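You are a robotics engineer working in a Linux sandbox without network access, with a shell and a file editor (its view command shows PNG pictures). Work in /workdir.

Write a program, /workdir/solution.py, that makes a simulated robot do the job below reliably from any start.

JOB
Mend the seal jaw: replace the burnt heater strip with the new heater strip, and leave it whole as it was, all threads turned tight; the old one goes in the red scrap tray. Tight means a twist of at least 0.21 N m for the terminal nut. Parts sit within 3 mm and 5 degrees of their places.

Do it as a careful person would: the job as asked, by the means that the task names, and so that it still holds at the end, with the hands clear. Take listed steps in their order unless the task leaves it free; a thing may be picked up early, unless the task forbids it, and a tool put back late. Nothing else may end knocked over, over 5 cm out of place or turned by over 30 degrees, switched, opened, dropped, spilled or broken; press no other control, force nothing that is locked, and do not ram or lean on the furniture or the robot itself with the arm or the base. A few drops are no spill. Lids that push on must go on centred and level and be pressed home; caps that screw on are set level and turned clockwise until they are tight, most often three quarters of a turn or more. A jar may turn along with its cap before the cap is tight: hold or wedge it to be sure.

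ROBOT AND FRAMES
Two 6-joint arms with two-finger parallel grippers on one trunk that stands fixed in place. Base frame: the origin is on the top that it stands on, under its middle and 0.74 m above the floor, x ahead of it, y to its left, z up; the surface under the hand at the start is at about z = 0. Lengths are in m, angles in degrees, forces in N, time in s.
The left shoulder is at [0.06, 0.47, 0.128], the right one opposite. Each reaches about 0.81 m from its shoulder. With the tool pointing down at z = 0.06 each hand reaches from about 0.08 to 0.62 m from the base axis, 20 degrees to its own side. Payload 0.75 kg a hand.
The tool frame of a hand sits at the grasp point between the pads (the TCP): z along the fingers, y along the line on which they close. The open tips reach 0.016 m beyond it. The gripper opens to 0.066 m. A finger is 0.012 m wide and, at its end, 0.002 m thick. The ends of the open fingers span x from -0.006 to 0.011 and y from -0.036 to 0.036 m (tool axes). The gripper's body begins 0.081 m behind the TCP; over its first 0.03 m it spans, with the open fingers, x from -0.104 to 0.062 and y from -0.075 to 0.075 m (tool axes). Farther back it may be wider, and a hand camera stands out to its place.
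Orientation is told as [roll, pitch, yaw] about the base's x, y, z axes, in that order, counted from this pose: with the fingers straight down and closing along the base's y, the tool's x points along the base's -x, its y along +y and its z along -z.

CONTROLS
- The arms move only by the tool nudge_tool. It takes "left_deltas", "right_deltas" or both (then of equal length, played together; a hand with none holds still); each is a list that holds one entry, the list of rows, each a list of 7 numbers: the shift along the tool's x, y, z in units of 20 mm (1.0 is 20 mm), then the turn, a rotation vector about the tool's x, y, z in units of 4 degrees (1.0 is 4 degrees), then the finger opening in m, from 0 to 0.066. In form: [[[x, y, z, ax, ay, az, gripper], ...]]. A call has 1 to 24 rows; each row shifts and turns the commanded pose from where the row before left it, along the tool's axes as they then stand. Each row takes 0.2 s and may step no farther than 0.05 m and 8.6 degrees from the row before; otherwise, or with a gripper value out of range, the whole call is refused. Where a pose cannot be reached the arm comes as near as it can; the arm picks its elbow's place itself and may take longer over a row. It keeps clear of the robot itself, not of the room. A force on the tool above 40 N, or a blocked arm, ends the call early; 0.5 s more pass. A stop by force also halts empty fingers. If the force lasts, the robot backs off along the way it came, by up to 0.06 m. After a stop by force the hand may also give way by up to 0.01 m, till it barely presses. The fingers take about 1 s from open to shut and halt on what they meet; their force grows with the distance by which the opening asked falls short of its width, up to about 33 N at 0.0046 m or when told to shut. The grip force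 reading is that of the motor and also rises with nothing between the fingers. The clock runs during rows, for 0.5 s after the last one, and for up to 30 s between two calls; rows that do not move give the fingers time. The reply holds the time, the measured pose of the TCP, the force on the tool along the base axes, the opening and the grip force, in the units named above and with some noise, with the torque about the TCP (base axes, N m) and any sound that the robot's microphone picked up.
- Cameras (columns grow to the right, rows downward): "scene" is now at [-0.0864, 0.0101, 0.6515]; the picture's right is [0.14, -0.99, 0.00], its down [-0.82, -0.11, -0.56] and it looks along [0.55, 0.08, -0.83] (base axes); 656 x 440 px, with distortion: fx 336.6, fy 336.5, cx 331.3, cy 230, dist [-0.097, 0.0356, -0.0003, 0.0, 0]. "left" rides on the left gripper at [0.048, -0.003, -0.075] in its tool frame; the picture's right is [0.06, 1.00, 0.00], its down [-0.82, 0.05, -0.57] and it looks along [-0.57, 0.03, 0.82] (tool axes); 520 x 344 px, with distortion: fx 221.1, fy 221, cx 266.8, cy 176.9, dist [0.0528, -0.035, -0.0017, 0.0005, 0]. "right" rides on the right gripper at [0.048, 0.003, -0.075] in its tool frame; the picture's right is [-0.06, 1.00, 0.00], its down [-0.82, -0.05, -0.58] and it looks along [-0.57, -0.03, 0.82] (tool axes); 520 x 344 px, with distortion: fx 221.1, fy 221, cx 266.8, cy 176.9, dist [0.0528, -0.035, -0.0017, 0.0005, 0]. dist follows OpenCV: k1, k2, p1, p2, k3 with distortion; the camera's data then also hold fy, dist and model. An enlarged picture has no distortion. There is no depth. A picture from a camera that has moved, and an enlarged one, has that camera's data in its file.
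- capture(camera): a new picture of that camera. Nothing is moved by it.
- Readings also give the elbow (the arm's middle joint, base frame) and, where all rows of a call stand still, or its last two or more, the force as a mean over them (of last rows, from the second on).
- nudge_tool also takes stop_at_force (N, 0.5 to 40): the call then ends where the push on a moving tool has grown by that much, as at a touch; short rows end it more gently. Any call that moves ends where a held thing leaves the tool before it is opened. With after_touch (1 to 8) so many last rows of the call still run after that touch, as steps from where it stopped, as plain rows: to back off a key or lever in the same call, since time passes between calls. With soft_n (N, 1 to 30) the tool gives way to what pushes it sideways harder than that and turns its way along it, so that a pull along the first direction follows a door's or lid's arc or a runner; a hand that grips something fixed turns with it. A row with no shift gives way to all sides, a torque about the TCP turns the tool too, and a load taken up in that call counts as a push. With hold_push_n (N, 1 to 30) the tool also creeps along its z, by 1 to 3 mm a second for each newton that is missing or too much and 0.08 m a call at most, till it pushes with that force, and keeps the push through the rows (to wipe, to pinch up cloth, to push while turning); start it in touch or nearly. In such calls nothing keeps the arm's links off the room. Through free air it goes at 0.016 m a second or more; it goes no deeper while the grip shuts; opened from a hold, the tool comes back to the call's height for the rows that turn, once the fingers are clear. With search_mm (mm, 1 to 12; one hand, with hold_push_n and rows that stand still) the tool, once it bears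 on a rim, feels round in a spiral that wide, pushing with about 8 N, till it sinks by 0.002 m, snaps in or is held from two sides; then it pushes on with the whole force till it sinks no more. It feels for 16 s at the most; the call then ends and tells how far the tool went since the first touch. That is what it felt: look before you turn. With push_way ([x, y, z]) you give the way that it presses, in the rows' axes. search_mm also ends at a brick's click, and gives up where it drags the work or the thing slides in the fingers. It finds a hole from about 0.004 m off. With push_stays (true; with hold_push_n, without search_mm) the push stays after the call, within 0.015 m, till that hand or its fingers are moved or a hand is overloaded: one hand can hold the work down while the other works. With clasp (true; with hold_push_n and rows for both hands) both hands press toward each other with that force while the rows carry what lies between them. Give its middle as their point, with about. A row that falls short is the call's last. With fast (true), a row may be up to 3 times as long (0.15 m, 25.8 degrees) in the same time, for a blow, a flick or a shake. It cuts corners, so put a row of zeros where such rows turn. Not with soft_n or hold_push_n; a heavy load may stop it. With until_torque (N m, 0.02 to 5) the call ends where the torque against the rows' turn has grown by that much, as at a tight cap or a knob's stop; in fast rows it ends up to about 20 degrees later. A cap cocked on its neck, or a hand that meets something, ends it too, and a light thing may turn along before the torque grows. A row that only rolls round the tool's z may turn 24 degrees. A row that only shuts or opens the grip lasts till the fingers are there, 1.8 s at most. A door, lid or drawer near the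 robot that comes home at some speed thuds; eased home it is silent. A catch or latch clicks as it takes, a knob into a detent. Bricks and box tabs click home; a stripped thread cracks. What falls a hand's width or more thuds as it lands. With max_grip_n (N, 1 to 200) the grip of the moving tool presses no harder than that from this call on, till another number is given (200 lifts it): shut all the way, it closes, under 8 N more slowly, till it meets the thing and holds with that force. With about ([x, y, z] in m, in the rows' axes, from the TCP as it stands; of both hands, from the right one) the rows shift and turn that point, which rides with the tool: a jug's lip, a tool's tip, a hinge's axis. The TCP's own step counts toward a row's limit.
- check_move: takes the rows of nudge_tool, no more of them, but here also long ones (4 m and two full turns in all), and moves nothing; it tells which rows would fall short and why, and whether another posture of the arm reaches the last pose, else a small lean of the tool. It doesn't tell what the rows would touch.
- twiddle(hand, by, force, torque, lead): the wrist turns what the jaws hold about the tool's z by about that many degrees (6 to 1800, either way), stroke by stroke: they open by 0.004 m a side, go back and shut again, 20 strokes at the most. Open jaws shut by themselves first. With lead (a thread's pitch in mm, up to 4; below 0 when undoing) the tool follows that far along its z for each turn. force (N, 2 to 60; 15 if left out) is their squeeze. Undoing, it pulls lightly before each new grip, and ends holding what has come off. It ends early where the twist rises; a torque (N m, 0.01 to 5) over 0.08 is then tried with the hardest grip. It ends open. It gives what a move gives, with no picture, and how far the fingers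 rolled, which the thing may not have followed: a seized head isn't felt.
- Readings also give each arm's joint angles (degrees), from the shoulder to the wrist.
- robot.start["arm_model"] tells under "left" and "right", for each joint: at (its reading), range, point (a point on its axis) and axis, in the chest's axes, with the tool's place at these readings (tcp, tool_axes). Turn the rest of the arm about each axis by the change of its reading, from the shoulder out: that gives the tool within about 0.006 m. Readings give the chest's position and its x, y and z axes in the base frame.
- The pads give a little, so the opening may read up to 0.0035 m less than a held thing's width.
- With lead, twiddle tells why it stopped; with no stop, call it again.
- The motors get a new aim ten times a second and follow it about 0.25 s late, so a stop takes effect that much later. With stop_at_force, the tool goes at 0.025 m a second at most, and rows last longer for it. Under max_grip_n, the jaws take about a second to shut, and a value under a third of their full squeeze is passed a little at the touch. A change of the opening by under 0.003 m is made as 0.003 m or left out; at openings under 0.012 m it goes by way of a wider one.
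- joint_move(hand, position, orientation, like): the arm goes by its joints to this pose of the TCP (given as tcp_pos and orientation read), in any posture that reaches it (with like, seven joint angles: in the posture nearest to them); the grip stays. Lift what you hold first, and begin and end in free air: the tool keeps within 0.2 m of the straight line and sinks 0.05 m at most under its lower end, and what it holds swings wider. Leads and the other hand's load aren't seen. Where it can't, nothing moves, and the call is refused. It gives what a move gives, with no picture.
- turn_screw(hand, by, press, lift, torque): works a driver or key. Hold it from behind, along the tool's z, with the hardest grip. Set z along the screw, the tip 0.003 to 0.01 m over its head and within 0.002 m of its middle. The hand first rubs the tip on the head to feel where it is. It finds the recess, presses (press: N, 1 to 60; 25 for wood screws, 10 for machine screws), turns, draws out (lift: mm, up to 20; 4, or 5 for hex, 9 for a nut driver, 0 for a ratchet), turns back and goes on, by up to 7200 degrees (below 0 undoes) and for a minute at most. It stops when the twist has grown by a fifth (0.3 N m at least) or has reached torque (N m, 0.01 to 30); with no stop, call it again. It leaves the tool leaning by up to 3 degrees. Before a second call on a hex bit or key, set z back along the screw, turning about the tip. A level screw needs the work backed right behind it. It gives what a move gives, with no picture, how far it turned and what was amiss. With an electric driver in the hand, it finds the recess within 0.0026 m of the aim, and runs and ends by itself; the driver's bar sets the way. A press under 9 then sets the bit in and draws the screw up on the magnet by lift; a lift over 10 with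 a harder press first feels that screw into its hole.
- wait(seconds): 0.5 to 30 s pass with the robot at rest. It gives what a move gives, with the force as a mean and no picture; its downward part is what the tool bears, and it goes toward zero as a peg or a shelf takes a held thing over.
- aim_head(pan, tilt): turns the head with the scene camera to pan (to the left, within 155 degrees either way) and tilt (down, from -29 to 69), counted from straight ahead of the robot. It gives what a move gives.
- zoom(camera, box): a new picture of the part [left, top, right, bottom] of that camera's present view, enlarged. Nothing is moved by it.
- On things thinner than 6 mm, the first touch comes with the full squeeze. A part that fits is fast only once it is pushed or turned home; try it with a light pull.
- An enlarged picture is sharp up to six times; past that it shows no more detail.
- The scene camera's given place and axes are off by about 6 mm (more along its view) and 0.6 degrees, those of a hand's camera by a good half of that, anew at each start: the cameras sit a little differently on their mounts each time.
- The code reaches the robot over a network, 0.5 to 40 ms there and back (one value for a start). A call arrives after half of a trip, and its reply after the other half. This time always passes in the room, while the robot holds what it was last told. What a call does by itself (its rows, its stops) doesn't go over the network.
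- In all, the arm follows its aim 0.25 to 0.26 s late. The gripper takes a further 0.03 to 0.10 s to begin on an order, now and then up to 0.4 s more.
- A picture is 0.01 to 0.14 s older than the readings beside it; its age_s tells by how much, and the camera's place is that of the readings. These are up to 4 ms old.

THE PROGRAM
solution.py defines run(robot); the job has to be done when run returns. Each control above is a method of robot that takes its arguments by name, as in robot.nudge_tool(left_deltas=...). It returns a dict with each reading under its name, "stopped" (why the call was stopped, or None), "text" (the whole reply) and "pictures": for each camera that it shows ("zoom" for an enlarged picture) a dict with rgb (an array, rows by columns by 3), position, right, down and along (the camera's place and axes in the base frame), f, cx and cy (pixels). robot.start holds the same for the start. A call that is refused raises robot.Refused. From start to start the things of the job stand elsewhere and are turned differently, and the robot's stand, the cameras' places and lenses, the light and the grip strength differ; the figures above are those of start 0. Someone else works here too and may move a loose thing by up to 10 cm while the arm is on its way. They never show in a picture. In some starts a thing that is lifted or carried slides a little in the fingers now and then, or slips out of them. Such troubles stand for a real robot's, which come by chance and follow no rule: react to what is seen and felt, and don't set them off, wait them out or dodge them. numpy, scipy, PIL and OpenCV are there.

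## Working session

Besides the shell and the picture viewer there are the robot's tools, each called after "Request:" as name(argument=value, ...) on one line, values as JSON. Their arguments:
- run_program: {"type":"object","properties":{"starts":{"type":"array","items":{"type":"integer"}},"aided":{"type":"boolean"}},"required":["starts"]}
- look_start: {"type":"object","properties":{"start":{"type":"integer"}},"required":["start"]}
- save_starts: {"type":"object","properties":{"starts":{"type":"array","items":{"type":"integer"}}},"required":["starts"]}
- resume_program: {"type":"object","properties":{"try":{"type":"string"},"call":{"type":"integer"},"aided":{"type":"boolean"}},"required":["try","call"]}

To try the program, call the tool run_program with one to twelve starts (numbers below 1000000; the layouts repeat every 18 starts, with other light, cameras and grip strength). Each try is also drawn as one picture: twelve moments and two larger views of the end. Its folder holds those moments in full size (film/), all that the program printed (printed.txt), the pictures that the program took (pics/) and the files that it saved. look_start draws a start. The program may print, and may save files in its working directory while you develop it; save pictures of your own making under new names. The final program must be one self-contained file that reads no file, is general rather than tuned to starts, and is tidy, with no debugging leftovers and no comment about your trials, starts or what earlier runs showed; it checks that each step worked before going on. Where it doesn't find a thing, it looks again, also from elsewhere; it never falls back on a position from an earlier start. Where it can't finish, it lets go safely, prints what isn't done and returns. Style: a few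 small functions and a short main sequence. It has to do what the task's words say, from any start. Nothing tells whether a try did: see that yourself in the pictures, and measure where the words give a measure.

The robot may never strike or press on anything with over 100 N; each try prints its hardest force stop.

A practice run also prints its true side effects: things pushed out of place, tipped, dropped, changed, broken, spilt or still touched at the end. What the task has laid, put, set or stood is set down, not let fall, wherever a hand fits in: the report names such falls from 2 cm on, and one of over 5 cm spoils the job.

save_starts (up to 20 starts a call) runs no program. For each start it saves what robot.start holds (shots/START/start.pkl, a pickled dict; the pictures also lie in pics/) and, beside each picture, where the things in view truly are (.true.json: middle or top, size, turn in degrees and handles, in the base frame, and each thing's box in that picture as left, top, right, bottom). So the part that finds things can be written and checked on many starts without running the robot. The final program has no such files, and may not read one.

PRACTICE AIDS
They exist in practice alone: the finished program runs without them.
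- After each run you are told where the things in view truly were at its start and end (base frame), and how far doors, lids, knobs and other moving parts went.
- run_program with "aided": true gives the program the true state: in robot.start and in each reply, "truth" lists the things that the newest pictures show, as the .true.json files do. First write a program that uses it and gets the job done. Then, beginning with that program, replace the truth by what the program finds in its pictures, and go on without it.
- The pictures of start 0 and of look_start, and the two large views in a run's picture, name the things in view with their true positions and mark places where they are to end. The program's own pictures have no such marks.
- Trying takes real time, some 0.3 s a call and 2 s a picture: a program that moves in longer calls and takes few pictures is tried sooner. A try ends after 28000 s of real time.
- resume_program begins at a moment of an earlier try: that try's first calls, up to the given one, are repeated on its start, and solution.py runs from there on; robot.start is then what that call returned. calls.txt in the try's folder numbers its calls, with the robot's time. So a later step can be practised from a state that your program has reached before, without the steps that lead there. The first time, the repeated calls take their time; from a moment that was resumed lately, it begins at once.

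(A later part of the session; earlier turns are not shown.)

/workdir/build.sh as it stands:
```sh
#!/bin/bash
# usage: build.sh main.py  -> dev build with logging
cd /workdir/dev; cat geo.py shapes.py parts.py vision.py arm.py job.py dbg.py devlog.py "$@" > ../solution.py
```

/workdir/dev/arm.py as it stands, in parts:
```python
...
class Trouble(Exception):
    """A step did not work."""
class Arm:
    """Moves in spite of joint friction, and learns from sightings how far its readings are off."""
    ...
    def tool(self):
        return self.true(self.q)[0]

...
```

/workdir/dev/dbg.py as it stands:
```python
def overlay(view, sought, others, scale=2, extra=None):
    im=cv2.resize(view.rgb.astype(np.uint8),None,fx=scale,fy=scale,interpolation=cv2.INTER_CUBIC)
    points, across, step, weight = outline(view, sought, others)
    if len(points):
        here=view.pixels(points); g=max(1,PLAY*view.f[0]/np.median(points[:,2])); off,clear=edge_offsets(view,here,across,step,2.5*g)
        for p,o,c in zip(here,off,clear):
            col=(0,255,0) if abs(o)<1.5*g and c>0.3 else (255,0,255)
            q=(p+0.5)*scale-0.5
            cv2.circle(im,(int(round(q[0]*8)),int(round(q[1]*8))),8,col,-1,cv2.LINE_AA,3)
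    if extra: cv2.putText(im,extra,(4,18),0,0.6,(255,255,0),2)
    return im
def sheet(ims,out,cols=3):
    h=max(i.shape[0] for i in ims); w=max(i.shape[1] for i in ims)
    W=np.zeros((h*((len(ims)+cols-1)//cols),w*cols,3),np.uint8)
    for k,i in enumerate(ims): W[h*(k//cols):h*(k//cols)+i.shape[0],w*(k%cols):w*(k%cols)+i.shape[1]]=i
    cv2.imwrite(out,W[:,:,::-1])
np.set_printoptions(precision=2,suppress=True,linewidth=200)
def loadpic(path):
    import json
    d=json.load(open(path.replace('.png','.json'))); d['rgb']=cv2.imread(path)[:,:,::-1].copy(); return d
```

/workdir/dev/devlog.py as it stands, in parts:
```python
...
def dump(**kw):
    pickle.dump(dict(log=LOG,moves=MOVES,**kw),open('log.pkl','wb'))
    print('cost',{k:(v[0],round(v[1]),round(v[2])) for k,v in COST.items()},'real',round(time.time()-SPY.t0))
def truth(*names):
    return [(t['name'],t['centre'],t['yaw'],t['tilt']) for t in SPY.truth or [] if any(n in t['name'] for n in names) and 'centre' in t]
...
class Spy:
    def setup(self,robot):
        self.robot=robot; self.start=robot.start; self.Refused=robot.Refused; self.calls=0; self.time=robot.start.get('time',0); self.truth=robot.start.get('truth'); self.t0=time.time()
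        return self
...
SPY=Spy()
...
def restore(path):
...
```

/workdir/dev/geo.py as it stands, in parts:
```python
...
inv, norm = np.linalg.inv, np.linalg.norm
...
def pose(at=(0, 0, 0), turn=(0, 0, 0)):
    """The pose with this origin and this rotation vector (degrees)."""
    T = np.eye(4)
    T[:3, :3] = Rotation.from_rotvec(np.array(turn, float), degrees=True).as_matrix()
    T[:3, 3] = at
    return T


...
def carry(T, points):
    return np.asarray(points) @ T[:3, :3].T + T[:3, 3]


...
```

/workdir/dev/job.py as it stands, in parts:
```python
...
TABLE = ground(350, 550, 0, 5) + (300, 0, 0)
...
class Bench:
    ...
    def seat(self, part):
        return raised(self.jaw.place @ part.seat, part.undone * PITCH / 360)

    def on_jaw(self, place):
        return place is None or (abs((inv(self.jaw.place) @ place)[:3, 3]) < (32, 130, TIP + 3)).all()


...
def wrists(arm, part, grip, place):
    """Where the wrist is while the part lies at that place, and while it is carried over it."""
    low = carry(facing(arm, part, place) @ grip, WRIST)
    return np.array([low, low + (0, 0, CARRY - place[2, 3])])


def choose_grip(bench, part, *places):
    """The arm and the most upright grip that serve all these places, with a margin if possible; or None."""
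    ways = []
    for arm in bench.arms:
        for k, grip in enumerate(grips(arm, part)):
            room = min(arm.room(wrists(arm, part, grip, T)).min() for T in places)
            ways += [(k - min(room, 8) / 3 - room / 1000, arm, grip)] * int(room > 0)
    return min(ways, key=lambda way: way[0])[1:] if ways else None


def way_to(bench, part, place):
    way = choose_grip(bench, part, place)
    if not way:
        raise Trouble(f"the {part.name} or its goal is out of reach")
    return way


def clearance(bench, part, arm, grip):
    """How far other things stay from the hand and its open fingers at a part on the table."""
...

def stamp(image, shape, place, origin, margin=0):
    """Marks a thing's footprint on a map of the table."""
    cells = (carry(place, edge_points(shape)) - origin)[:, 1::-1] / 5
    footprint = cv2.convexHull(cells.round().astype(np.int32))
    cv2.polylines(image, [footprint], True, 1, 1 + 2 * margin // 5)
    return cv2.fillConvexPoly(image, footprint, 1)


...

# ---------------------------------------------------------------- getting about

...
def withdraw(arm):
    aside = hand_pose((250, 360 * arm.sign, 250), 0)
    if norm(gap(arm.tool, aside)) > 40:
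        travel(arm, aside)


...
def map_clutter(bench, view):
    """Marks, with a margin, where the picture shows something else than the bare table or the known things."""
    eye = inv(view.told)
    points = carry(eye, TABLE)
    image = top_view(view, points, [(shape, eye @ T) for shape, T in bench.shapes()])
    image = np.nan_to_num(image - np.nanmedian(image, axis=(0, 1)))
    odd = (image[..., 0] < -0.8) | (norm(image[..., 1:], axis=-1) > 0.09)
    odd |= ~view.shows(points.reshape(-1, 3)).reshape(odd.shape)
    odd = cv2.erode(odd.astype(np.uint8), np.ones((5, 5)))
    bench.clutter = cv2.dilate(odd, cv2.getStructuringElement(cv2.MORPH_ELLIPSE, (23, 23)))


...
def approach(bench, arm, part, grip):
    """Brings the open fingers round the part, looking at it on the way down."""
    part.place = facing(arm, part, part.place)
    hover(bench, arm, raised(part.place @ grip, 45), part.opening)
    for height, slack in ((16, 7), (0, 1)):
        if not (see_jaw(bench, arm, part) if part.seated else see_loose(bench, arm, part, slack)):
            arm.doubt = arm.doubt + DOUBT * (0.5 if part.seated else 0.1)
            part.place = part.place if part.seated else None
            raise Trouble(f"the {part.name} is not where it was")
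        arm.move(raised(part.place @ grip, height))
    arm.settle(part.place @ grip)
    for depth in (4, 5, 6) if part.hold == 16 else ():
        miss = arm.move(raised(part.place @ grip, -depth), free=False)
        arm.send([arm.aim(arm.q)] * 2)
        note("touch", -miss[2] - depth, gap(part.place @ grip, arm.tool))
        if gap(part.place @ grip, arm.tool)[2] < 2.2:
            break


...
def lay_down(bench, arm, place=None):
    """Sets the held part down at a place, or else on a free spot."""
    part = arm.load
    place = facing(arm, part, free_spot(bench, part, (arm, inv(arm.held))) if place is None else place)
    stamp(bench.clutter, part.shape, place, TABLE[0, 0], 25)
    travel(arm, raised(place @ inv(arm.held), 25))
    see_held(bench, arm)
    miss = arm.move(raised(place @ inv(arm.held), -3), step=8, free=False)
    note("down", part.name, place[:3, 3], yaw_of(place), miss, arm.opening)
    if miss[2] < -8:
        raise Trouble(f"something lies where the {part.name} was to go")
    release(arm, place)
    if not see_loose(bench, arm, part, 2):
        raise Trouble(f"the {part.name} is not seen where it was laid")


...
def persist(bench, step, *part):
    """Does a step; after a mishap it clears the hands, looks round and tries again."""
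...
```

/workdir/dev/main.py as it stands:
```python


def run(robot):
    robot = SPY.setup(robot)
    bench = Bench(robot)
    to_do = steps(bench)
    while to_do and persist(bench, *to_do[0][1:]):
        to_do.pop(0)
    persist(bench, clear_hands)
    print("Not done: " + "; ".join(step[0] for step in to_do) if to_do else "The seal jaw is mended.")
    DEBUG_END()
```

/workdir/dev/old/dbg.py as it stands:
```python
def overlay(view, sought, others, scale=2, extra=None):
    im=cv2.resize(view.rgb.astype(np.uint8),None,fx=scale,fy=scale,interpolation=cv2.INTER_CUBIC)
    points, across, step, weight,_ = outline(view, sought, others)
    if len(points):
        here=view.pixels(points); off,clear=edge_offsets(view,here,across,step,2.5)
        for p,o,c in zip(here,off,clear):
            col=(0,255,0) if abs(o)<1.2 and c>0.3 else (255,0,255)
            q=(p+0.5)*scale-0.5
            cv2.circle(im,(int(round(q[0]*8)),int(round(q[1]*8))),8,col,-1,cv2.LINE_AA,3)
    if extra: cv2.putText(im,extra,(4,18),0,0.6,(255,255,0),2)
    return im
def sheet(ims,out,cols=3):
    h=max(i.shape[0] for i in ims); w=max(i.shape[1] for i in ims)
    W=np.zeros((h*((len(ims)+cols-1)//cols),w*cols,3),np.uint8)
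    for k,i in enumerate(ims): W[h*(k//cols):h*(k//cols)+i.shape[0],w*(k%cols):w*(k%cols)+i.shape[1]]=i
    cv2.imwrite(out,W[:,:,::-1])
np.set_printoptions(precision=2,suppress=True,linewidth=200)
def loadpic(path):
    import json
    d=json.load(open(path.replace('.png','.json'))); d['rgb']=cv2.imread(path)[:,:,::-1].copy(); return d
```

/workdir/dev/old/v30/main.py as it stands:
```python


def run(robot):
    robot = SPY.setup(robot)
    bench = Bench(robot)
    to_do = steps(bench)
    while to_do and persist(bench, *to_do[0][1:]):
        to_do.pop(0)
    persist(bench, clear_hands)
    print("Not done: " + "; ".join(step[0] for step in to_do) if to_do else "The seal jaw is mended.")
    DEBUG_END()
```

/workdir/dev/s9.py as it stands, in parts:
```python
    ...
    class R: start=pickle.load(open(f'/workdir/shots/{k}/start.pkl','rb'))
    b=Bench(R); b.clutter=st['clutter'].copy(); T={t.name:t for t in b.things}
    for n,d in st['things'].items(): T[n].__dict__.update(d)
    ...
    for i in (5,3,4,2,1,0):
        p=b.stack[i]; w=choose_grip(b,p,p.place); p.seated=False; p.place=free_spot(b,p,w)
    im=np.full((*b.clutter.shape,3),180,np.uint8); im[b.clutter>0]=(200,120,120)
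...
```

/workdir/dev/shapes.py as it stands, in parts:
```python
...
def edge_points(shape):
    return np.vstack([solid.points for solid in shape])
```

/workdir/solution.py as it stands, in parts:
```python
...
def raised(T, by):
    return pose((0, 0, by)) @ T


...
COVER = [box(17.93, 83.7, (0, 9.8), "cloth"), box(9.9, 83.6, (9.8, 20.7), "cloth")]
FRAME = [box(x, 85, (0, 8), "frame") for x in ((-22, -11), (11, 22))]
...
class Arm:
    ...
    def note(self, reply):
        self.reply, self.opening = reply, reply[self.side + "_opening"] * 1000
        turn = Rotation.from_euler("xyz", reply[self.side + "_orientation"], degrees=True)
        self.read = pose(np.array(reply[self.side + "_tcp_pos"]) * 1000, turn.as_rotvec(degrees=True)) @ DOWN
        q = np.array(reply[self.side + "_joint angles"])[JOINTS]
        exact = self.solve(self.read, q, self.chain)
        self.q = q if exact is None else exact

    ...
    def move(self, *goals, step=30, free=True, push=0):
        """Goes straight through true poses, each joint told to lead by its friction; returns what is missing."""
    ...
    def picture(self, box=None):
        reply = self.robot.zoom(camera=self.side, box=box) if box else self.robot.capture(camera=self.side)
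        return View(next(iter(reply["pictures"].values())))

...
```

View /workdir/pics/m.png

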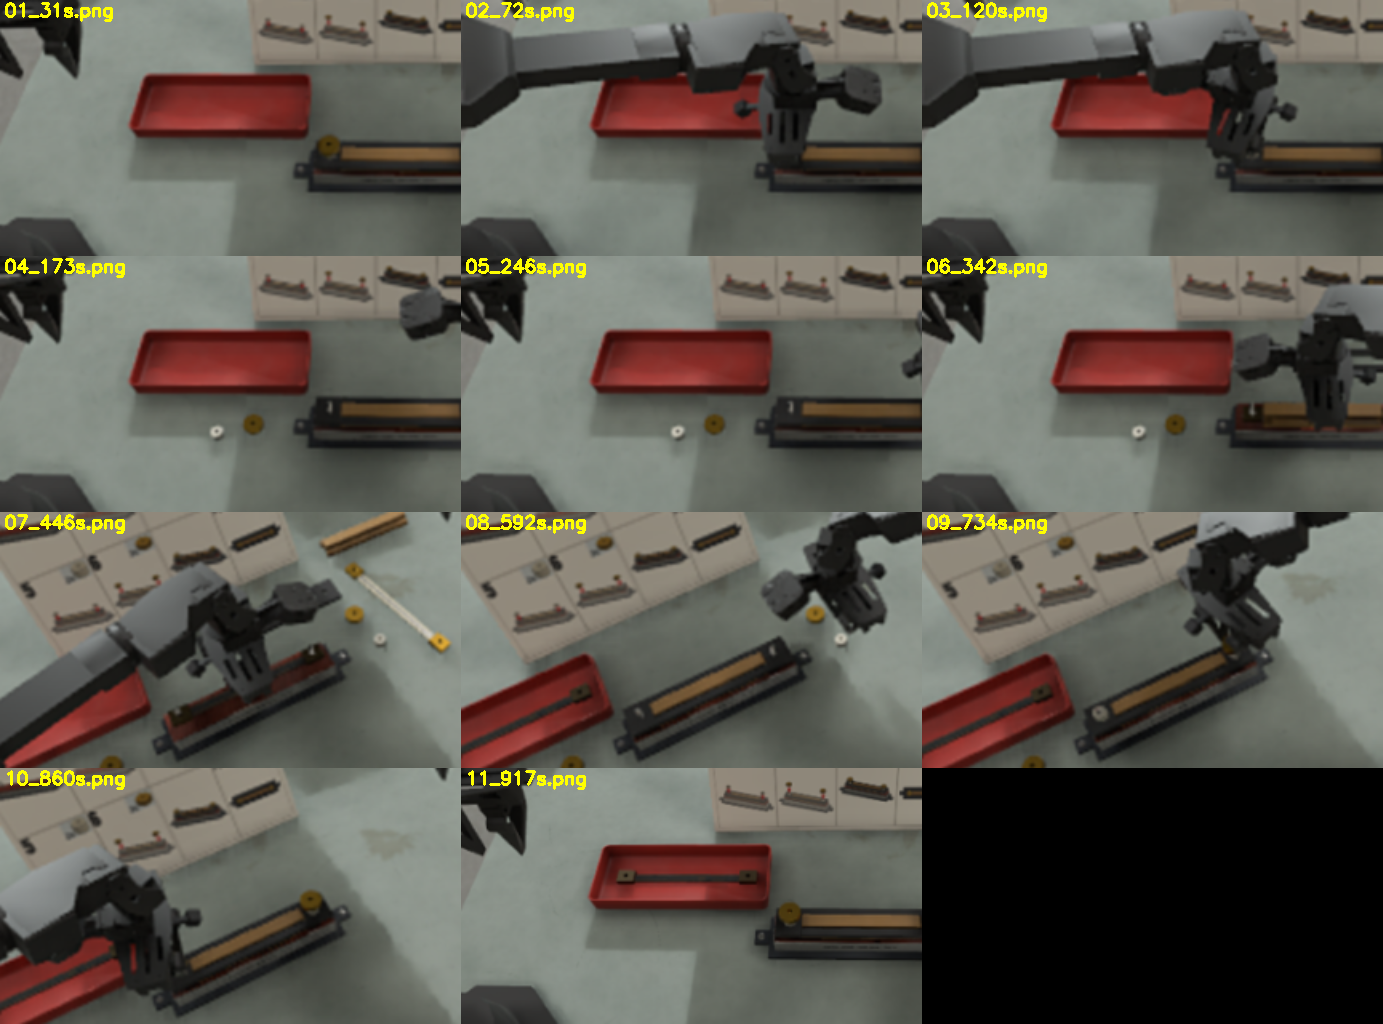

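```bash
cd /workdir/dev; cat > e26.py <<'E'
def run(robot):
    robot=SPY.setup(robot); bench=restore('/workdir/runs/030_start28/state215.pkl'); T=bench.T
    send=Arm.send
    def spy(self,aims,**o):
        r=send(self,aims,**o)
        if self.tool[1,3]>100 and self.sign>0:
            SPY.capture(camera='scene'); print(SPY.calls,self.tool[:3,3].round(),round(self.opening),self.reply['left_ft_force'],truth('tray','burnt'))
        return r
    Arm.send=spy
    try:
        print(persist(bench,scrap,T['burnt strip'])); withdraw(bench.arms[0])
    finally:
        dump()
E
cd ..; ./build.sh e26.py
```

```text
(no output)
```

Request:
resume_program(try="030_start28", call=215, aided=true)

```text
start 28: the program ran to its end; ended at 399 s after 79 calls; force stops 0; side effects: none; picture: runs/034_start28/film.png
truly, at the start (base frame, m): new heater strip middle [0.294, -0.32, 0.005], turned 13.0 degrees; seal cover middle [0.25, -0.05, 0.047], turned -90.0 degrees; clamp frame middle [0.25, -0.05, 0.05], turned -90.0 degrees; ceramic bush middle [0.25, -0.15, 0.06], turned -90.0 degrees; terminal nut middle [0.25, 0.05, 0.073], turned -90.0 degrees; terminal nut middle [0.25, -0.15, 0.073], turned -90.0 degrees; red scrap tray top [0.36, 0.23, 0.004], turned -90.0 degrees; red scrap tray middle [0.36, 0.23, 0.015], turned -90.0 degrees; leaflet middle [0.556, -0.014, 0.133], turned -89.0 degrees
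truly, at the end (base frame, m): new heater strip middle [0.294, -0.32, 0.005], turned 13.0 degrees; seal cover middle [0.147, -0.142, 0.011], turned -90.0 degrees; clamp frame middle [0.358, -0.119, 0.004], turned -90.0 degrees; ceramic bush middle [0.233, 0.221, 0.006], turned -90.0 degrees; ceramic bush middle [0.298, -0.248, 0.006], turned -90.0 degrees; terminal nut middle [0.247, 0.167, 0.008], turned -106.0 degrees; terminal nut middle [0.243, -0.268, 0.008], turned 41.0 degrees; burnt heater strip middle [0.359, 0.235, 0.009], turned -90.0 degrees; red scrap tray top [0.36, 0.23, 0.004], turned -90.0 degrees; red scrap tray middle [0.36, 0.23, 0.015], turned -90.0 degrees
275 [358. 222.  91.] 13 [0.7, -1.3, -1.8] [('burnt heater strip', [0.361, 0.229, 0.078], -90.0, 0), ('red scrap tray', [0.36, 0.23, 0.015], -90.0, 0)]
280 [354. 228.  46.] 13 [1.6, -0.8, -1.6] [('burnt heater strip', [0.358, 0.235, 0.038], -91.0, 0), ('red scrap tray', [0.36, 0.23, 0.015], -90.0, 0)]
285 [355. 228.  18.] 13 [-3.1, 3.0, -1.6] [('burnt heater strip', [0.359, 0.235, 0.01], -90.0, 1), ('red scrap tray', [0.36, 0.23, 0.015], -90.0, 0)]
287 [355. 228.  18.] 30 [-0.4, 0.2, 0.2] [('burnt heater strip', [0.359, 0.235, 0.009], -90.0, 0), ('red scrap tray', [0.36, 0.23, 0.015], -90.0, 0)]
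289 [356. 227.  55.] 30 [2.4, -1.8, -0.3] [('burnt heater strip', [0.359, 0.235, 0.009], -90.0, 0), ('red scrap tray', [0.36, 0.23, 0.015], -90.0, 0)]
True
294 [249. 360. 252.] 30 [-2.9, 0.9, -3.1] [('burnt heater strip', [0.359, 0.235, 0.009], -90.0, 0), ('red scrap tray', [0.36, 0.23, 0.015], -90.0, 0)]
cost {'nudge_tool': (25, 97, 68), 'capture': (22, 24, 0), 'zoom': (32, 21, 0)} real 157
```

```bash
cd /workdir; sed -n 156,172p runs/030_start28/notes.txt | cut -c1-170; echo; tail -12 runs/034_start28/notes.txt | cut -c1-170; sed -n 283,298p runs/030_start28/calls.txt | paste - - - -
```

```text
   draw [73.29 74.25] 0.5 0.0 [ 0.15 -0.53 -5.03  0.24  0.16  0.12]
  [277] t=376.5 BURNT share 1.00 x [-0.01 -0.    0.06  0.02 -0.   -0.01] sd [0.06 0.61 0.47 0.28 0.2  0.05]
  [277] t=376.5 BURNT share 1.00 x [-0.01 -0.    0.07  0.03 -0.   -0.01] sd [0.06 0.77 0.55 0.32 0.2  0.05]
   draw [74.   76.08] 0.6 0.0 [ 0.06  0.26 -7.74  0.58  0.06  0.03]
  [281] t=378.8 BURNT share 0.98 x [-0.02  0.03  0.08  0.06 -0.   -0.  ] sd [0.06 0.61 0.46 0.27 0.19 0.05]
  [281] t=378.8 BURNT share 0.98 x [-0.02  0.07  0.12  0.07 -0.   -0.  ] sd [0.06 0.77 0.54 0.31 0.19 0.05]
   draw [78.21 79.8 ] 0.6 0.0 [-0.54  0.05 -5.68  0.4   0.26  0.13]
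lift [ 0.09 -0.09  2.55 -0.1  -0.    0.07] 13.299999999999999
  [286] t=384.7 TRAY share 1.00 x [-1.17  6.3   4.72 -0.09 -0.18  0.11] sd [0.19 2.15 0.28 0.57 1.05 0.28]
  [290] t=387.1 BURNT share 0.84 x [-0.01  0.08  0.12 -0.45 -0.01 -0.02] sd [0.05 0.67 0.44 0.27 0.2  0.05]
  [290] t=387.1 BURNT share 0.85 x [-0.01  0.34  0.1  -0.53 -0.01 -0.03] sd [0.05 0.9  0.51 0.31 0.2  0.05]
down burnt strip [355.36 228.21   4.  ] -0.041310532537039535 [-0.35 -0.34 -0.28 -0.01  0.05 -0.29] 13.299999999999999
  [296] t=392.1 BURNT share 0.89 x [-3.79  1.47 -1.6   0.77  0.43  0.19] sd [0.08 0.97 0.79 0.44 1.   0.07]
== 296 t=392.1 scrap burnt strip [('new heater strip', [0.294, -0.32, 0.005], 13.0, 0), ('burnt heater strip', [0.356, 0.235, 0.009], -90.0, 0)]
fetch new strip right [ 0. -0. 90.]
  [301] t=400.4 STRIP share 1.00 x [-0.39  2.77  0.8   0.16  0.03 -0.19] sd [0.67 0.16 0.65 0.82 0.46 0.05]
  [305] t=402.1 STRIP share 1.00 x [ 0.61 -0.12  0.1  -0.25  0.09 -0.06] sd [0.74 0.17 0.47 0.84 0.39 0.04]

  [268] t=375.4 BURNT share 0.99 x [-0.01  0.04  0.09  0.06 -0.    0.02] sd [0.06 0.77 0.54 0.31 0.19 0.05]
   draw [72.35 74.5 ] 0.7 0.0 [-0.17 -0.13 -4.35  0.57  0.1   0.12]
  [272] t=378.2 BURNT share 0.99 x [-0.02  0.05  0.1   0.06  0.    0.01] sd [0.06 0.62 0.46 0.28 0.19 0.05]
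  [272] t=378.2 BURNT share 0.99 x [-0.02  0.09  0.15  0.07  0.    0.01] sd [0.06 0.79 0.54 0.32 0.2  0.05]
   draw [76.64 79.  ] 0.7 0.0 [-0.47 -0.05 -5.01  0.62  0.2   0.14]
lift [ 0.09 -0.38 -0.13 -0.1  -0.1   0.06] 13.299999999999999
  [278] t=384.7 TRAY share 1.00 x [-1.64  5.96  4.82 -0.16 -0.28  0.11] sd [0.2  2.12 0.28 0.58 1.12 0.28]
  [283] t=387.5 BURNT share 0.84 x [-0.01  0.16  0.14  0.08 -0.   -0.01] sd [0.05 0.69 0.45 0.32 0.2  0.05]
  [283] t=387.5 BURNT share 0.85 x [-0.02  0.38  0.24  0.09  0.   -0.01] sd [0.05 0.97 0.52 0.39 0.2  0.05]
down burnt strip [354.9  228.04   4.  ] -0.028052981143247283 [-0.15 -0.14 -1.27  0.04  0.19  0.07] 13.299999999999999
  [292] t=393.1 BURNT share 0.89 x [ 0.09  1.23 -1.83  0.74  0.33 -0.15] sd [0.09 1.05 0.83 0.46 1.03 0.08]
== 292 t=393.1 scrap burnt strip [('new heater strip', [0.294, -0.32, 0.005], 13.0, 0), ('burnt heater strip', [0.359, 0.235, 0.009], -90.0, 0)]
283 384.7 s nudge_tool	284 384.8 s capture	285 384.8 s zoom	286 384.8 s zoom
287 387.1 s nudge_tool	288 387.1 s capture	289 387.1 s zoom	290 387.2 s zoom
291 389.6 s nudge_tool	292 390.6 s nudge_tool	293 392.1 s nudge_tool	294 392.1 s capture
295 392.1 s zoom	296 392.2 s zoom	297 397.8 s nudge_tool	298 400.4 s nudge_tool
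```

```bash
cd /workdir/dev; python3 - <<'E'
s=open('job.py').read()
a=s.index("def stamp("); b=s.index("# ---------------------------------------------------------------- getting about")
s=s[:a]+'''def stamp(image, shape, place, origin=TABLE[0, 0], margin=0):
    """Marks a thing's footprint on a map of the table."""
    cells = (carry(place, edge_points(shape)) - origin)[:, 1::-1] / 5
    footprint = cv2.convexHull(cells.round().astype(np.int32))
    cv2.polylines(image, [footprint], True, 1, 1 + 2 * margin // 5)
    return cv2.fillConvexPoly(image, footprint, 1)


def free_spot(bench, part, *ways):
    """A free place on the table, near the part's seat, that these arms reach well; long parts get first choice."""
    taken, spots = bench.clutter | (abs(TABLE - (345, 0, 0)) > (300, 545, 1)).any(-1), []
    for thing in bench.things:
        if thing is bench.jaw or thing is not part and not bench.on_jaw(thing.place):
            stamp(taken, thing.shape, thing.place, margin=0 if thing.width else 10)
        elif thing in bench.stack[:2] and thing.seated and not thing.taken and (part.round or thing.width > part.width):
            stamp(taken, thing.shape, free_spot(bench, thing, way_to(bench, thing, thing.place)))
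    apart = 5 * cv2.distanceTransform(1 - taken, cv2.DIST_L2, 5)
    wish = carry(bench.jaw.place, (0, 2 * part.seat[1, 3], 0))
    for yaw in (0,) if part.round else (0, -30, 30, -60, 60, 90):
        turn = pose(turn=(0, 0, yaw))
        free = cv2.erode(apart, stamp(np.zeros((53, 53), np.uint8), part.shape, turn, (-130, -130, 0)))
        room = np.min([arm.room(TABLE[:, :, None] + wrists(arm, part, grip, turn)).min(-1) for arm, grip in ways], axis=0)
        cost = norm(TABLE - wish, axis=-1) + abs(yaw) - 5 * np.minimum(room, 100) - 30 * np.minimum(free, 30)
        cost[(free < 12) | (room < 8)] = np.inf
        spots.append((cost.min(), pose(TABLE.reshape(-1, 3)[cost.argmin()]) @ turn))
    cost, spot = min(spots, key=lambda pair: pair[0])
    if np.isinf(cost):
        raise Trouble(f"there is no room to lay down the {part.name}")
    return spot


'''+s[b:]
s=s.replace("cv2.getStructuringElement(cv2.MORPH_ELLIPSE, (23, 23))","cv2.getStructuringElement(cv2.MORPH_ELLIPSE, (13, 13))")
s=s.replace("    stamp(bench.clutter, part.shape, place, TABLE[0, 0], 25)\n","")
s=s.replace('''    if miss[2] < -8:
        raise Trouble''','''    if miss[2] < -8:
        stamp(bench.clutter, part.shape, place)
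        raise Trouble''')
s=s.replace("ways += [(k - min(room, 8) / 3 - room / 1000, arm, grip)] * int(room > 0)","ways += [(k - min(room, 8) / 3 - (room + arm.sign * part.seat[1, 3]) / 1000, arm, grip)] * int(room > 0)")
open('job.py','w').write(s)
s=open('s9.py').read()
s=s.replace("b.clutter=st['clutter'].copy();","b.clutter=cv2.erode(st['clutter'],cv2.getStructuringElement(cv2.MORPH_ELLIPSE,(11,11)));")
s=s.replace("p.seated=False; p.place=free_spot(b,p,w)","p.seated=False; p.taken=True; p.place=free_spot(b,p,w)")
open('s9.py','w').write(s)
E
time python3 s9.py > /tmp/s9a.txt ; tail -6 /tmp/s9a.txt; head -n -6 /tmp/s9a.txt | cut -c1-60 | paste - - 
```

```text
new first {'odd': 17, 'far': 6, 'crowded': 1}
strip {'odd': 25, 'plain': 382, 'far': 1}
cover {'plain': 403, 'odd': 4, 'tight': 1}
frame {'plain': 390, 'tight': 2, 'crowded': 7, 'far': 6, 'odd': 3}
bush {'plain': 348, 'odd': 51, 'tight': 9}
nut {'plain': 391, 'odd': 17}
0 new first far [  55. -273.] -28 None	0 new first far [  60. -211.] -28 None
0 new first far [  56. -249.] -28 None	0 new first far [  86. -229.] -28 None
0 new first crowded [  97. -215.] -28 -7.3	0 new first far [  49. -243.] -28 None
0 new first far [  78. -274.] -28 None	0 frame crowded [353. 370.] 0 -7.5
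0 frame crowded [354. 245.] 0 -5.1	12 frame crowded [260.  63.] 0 -7.2
16 frame crowded [310. -80.] 0 -8.3	5 frame far [ 95. 284.] -30 None
5 frame far [ 82. 271.] -30 None	5 frame far [114. 322.] -30 None
5 frame far [ 92. 275.] -30 None	5 frame far [133. 338.] -30 None
9 frame crowded [ 357. -111.] 0 -5.2	11 frame far [123. 328.] -30 None
13 strip far [ 109. -183.] -24 None	13 frame crowded [ 366. -164.] 0 -4.7
13 frame crowded [ 365. -168.] 0 -5.6	
real	0m54.574s
user	0m53.829s
sys	0m0.648s
```

View /workdir/pics/m.png

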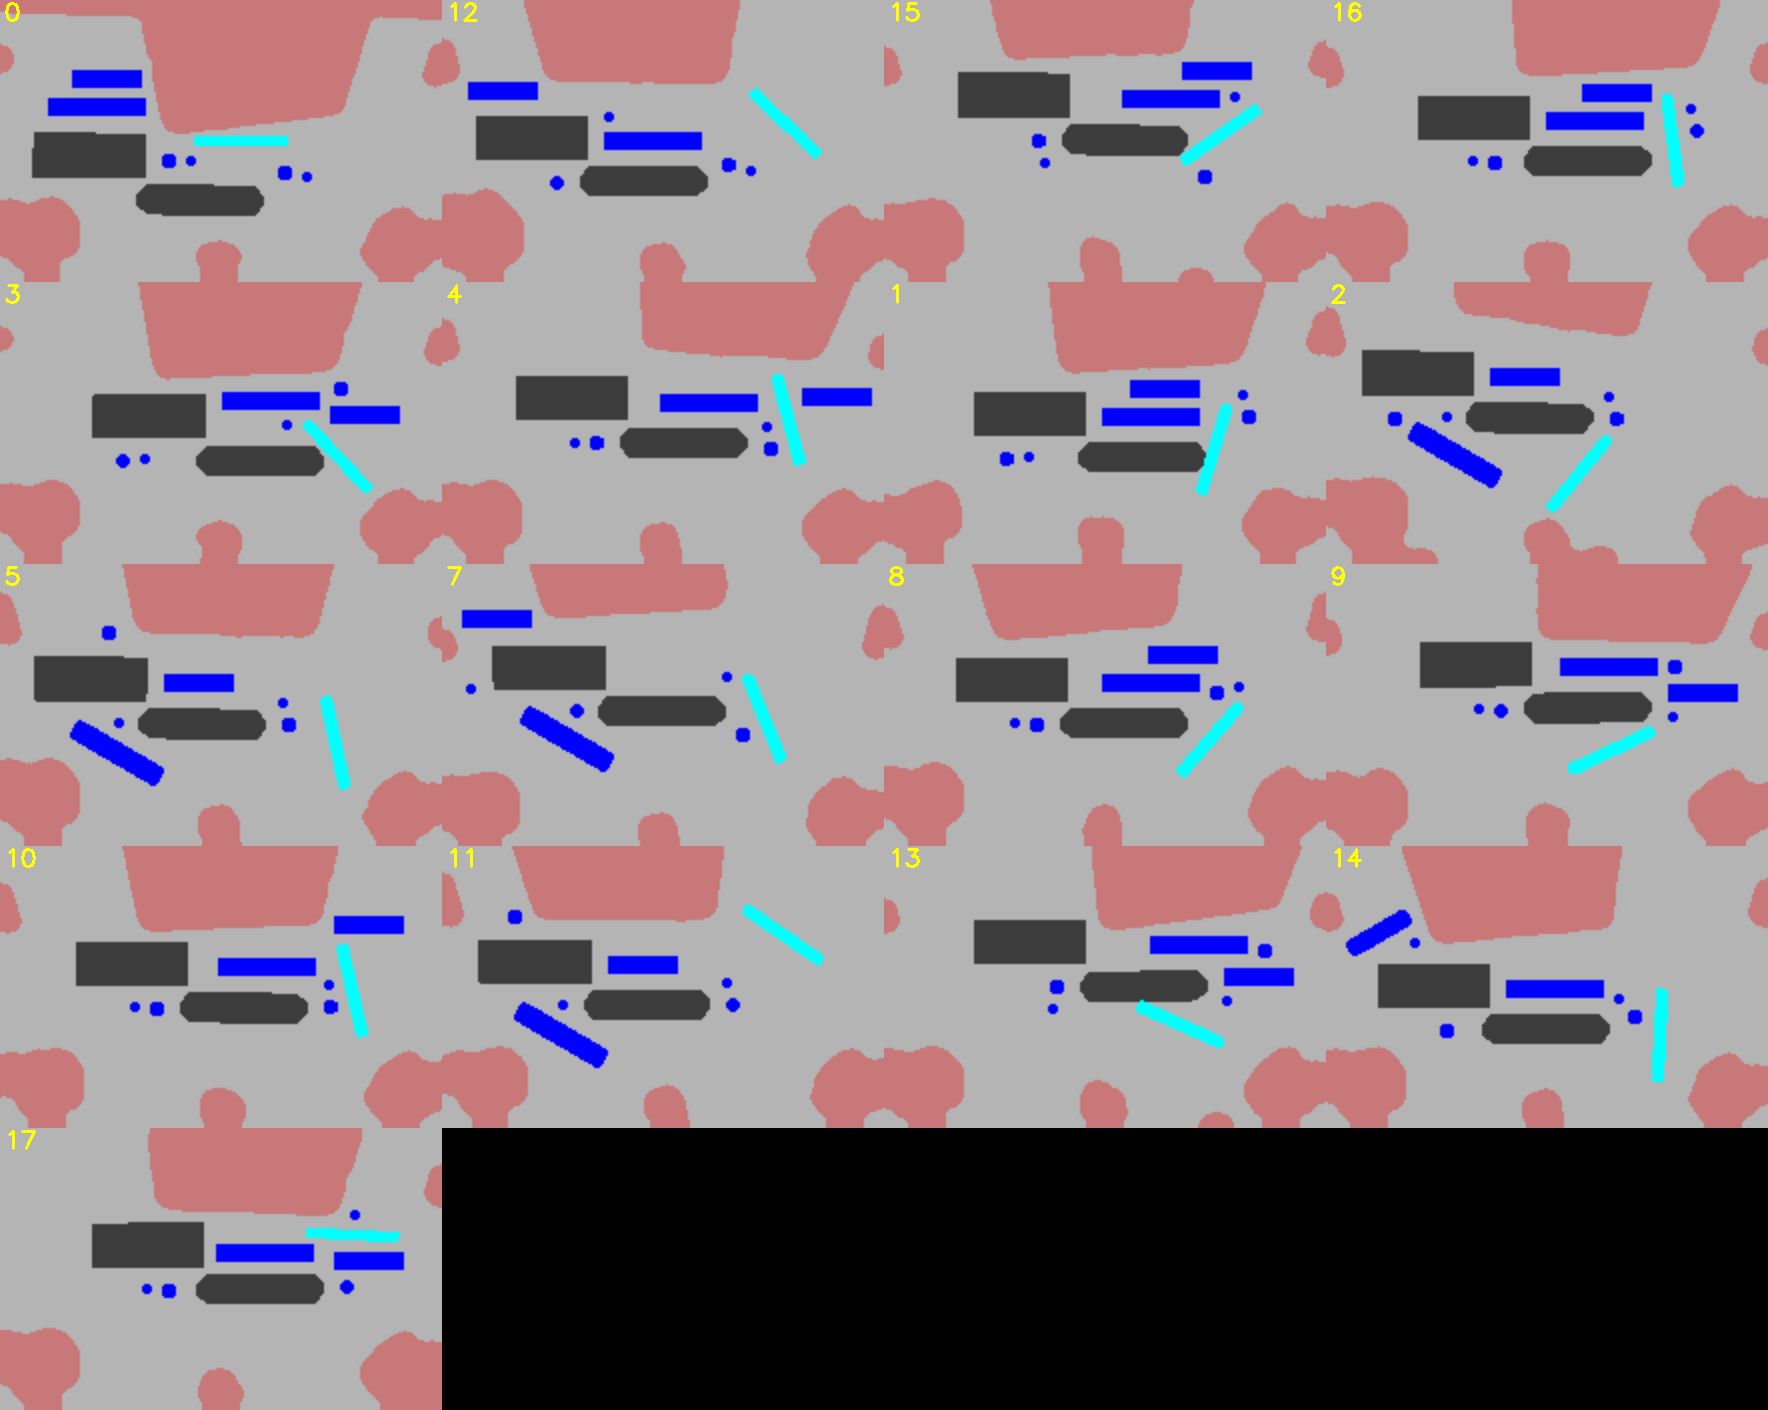

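```bash
cd /workdir/dev; python3 - <<'E'
s=open('job.py').read()
s=s.replace('''    taken, spots = bench.clutter | (abs(TABLE - (345, 0, 0)) > (300, 545, 1)).any(-1), []
''','''    taken, spots = bench.clutter | (abs(TABLE - (345, 0, 0)) > (300, 545, 1)).any(-1), []
    before = (FRAME, COVER) if part.round else (FRAME,) if part.shape is COVER else ()
''')
s=s.replace("elif thing in bench.stack[:2] and thing.seated and not thing.taken and (part.round or thing.width > part.width):","elif thing.shape in before and not thing.taken:")
s=s.replace('''            raise Trouble(f"the {part.name} is not where it was")
        arm.move(raised(part.place @ grip, height))
''','''            raise Trouble(f"the {part.name} is not where it was")
        arm.grip = part.opening - np.clip(4 - 2 * clearance(bench, part, arm, grip), 0, 10)
        arm.move(raised(part.place @ grip, height))
''')
open('job.py','w').write(s)
E
cat > inject.py <<'E'
_send,_run=Arm.send,run
DROP=dict(rng=None,left=None,count={})
def send(self,aims,**o):
    part=self.load
    if not part or part.seated or self.grip!=0 or o:
        if not part and o.get('max_grip_n') is None: pass
        return _send(self,aims,**o)
    if DROP.get('held') is not DROP.get('take'):
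        DROP['held']=DROP['take']; rng=DROP['rng']; n=DROP['count'][part.name]=DROP['count'].get(part.name,0)
        DROP['left']=(rng.uniform(8,65) if rng.random()<0.6 else rng.uniform(65,330)) if rng.random()<CHANCE/(1+n) else 1e9
    last=self.sent
    for k,aim in enumerate(aims):
        if np.isscalar(aim): break
        DROP['left']-=norm(aim[:3,3]-last[:3,3]); last=aim
        if DROP['left']<0:
            DROP['left']=1e9; DROP['count'][part.name]+=1
            _send(self,aims[:k+1]); was=self.tool@self.held
            self.load=None; _send(self,[part.width+5,self.sent,self.sent]); self.load=part
            self.picture(); SPY.capture(camera='scene')
            note('DROP',SPY.calls,part.name,'at',was[:3,3].round(),'now',truth(part.name.split()[0 if 'strip' in part.name else -1]))
            return _send(self,[0])
    return _send(self,aims,**o)
Arm.send=send
_take=take
def take(*a):
    DROP['take']=object(); return _take(*a)
CHANCE=0.5
def run(robot):
    DROP['rng']=np.random.default_rng(int(abs(robot.start['left_tcp_pos'][0]+robot.start['left_ft_force'][1])*1e5)); _run(robot)
E
cd ..; ./build.sh main.py inject.py; python3 -c "import ast;ast.parse(open('solution.py').read())"
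```

```text
(no output)
```

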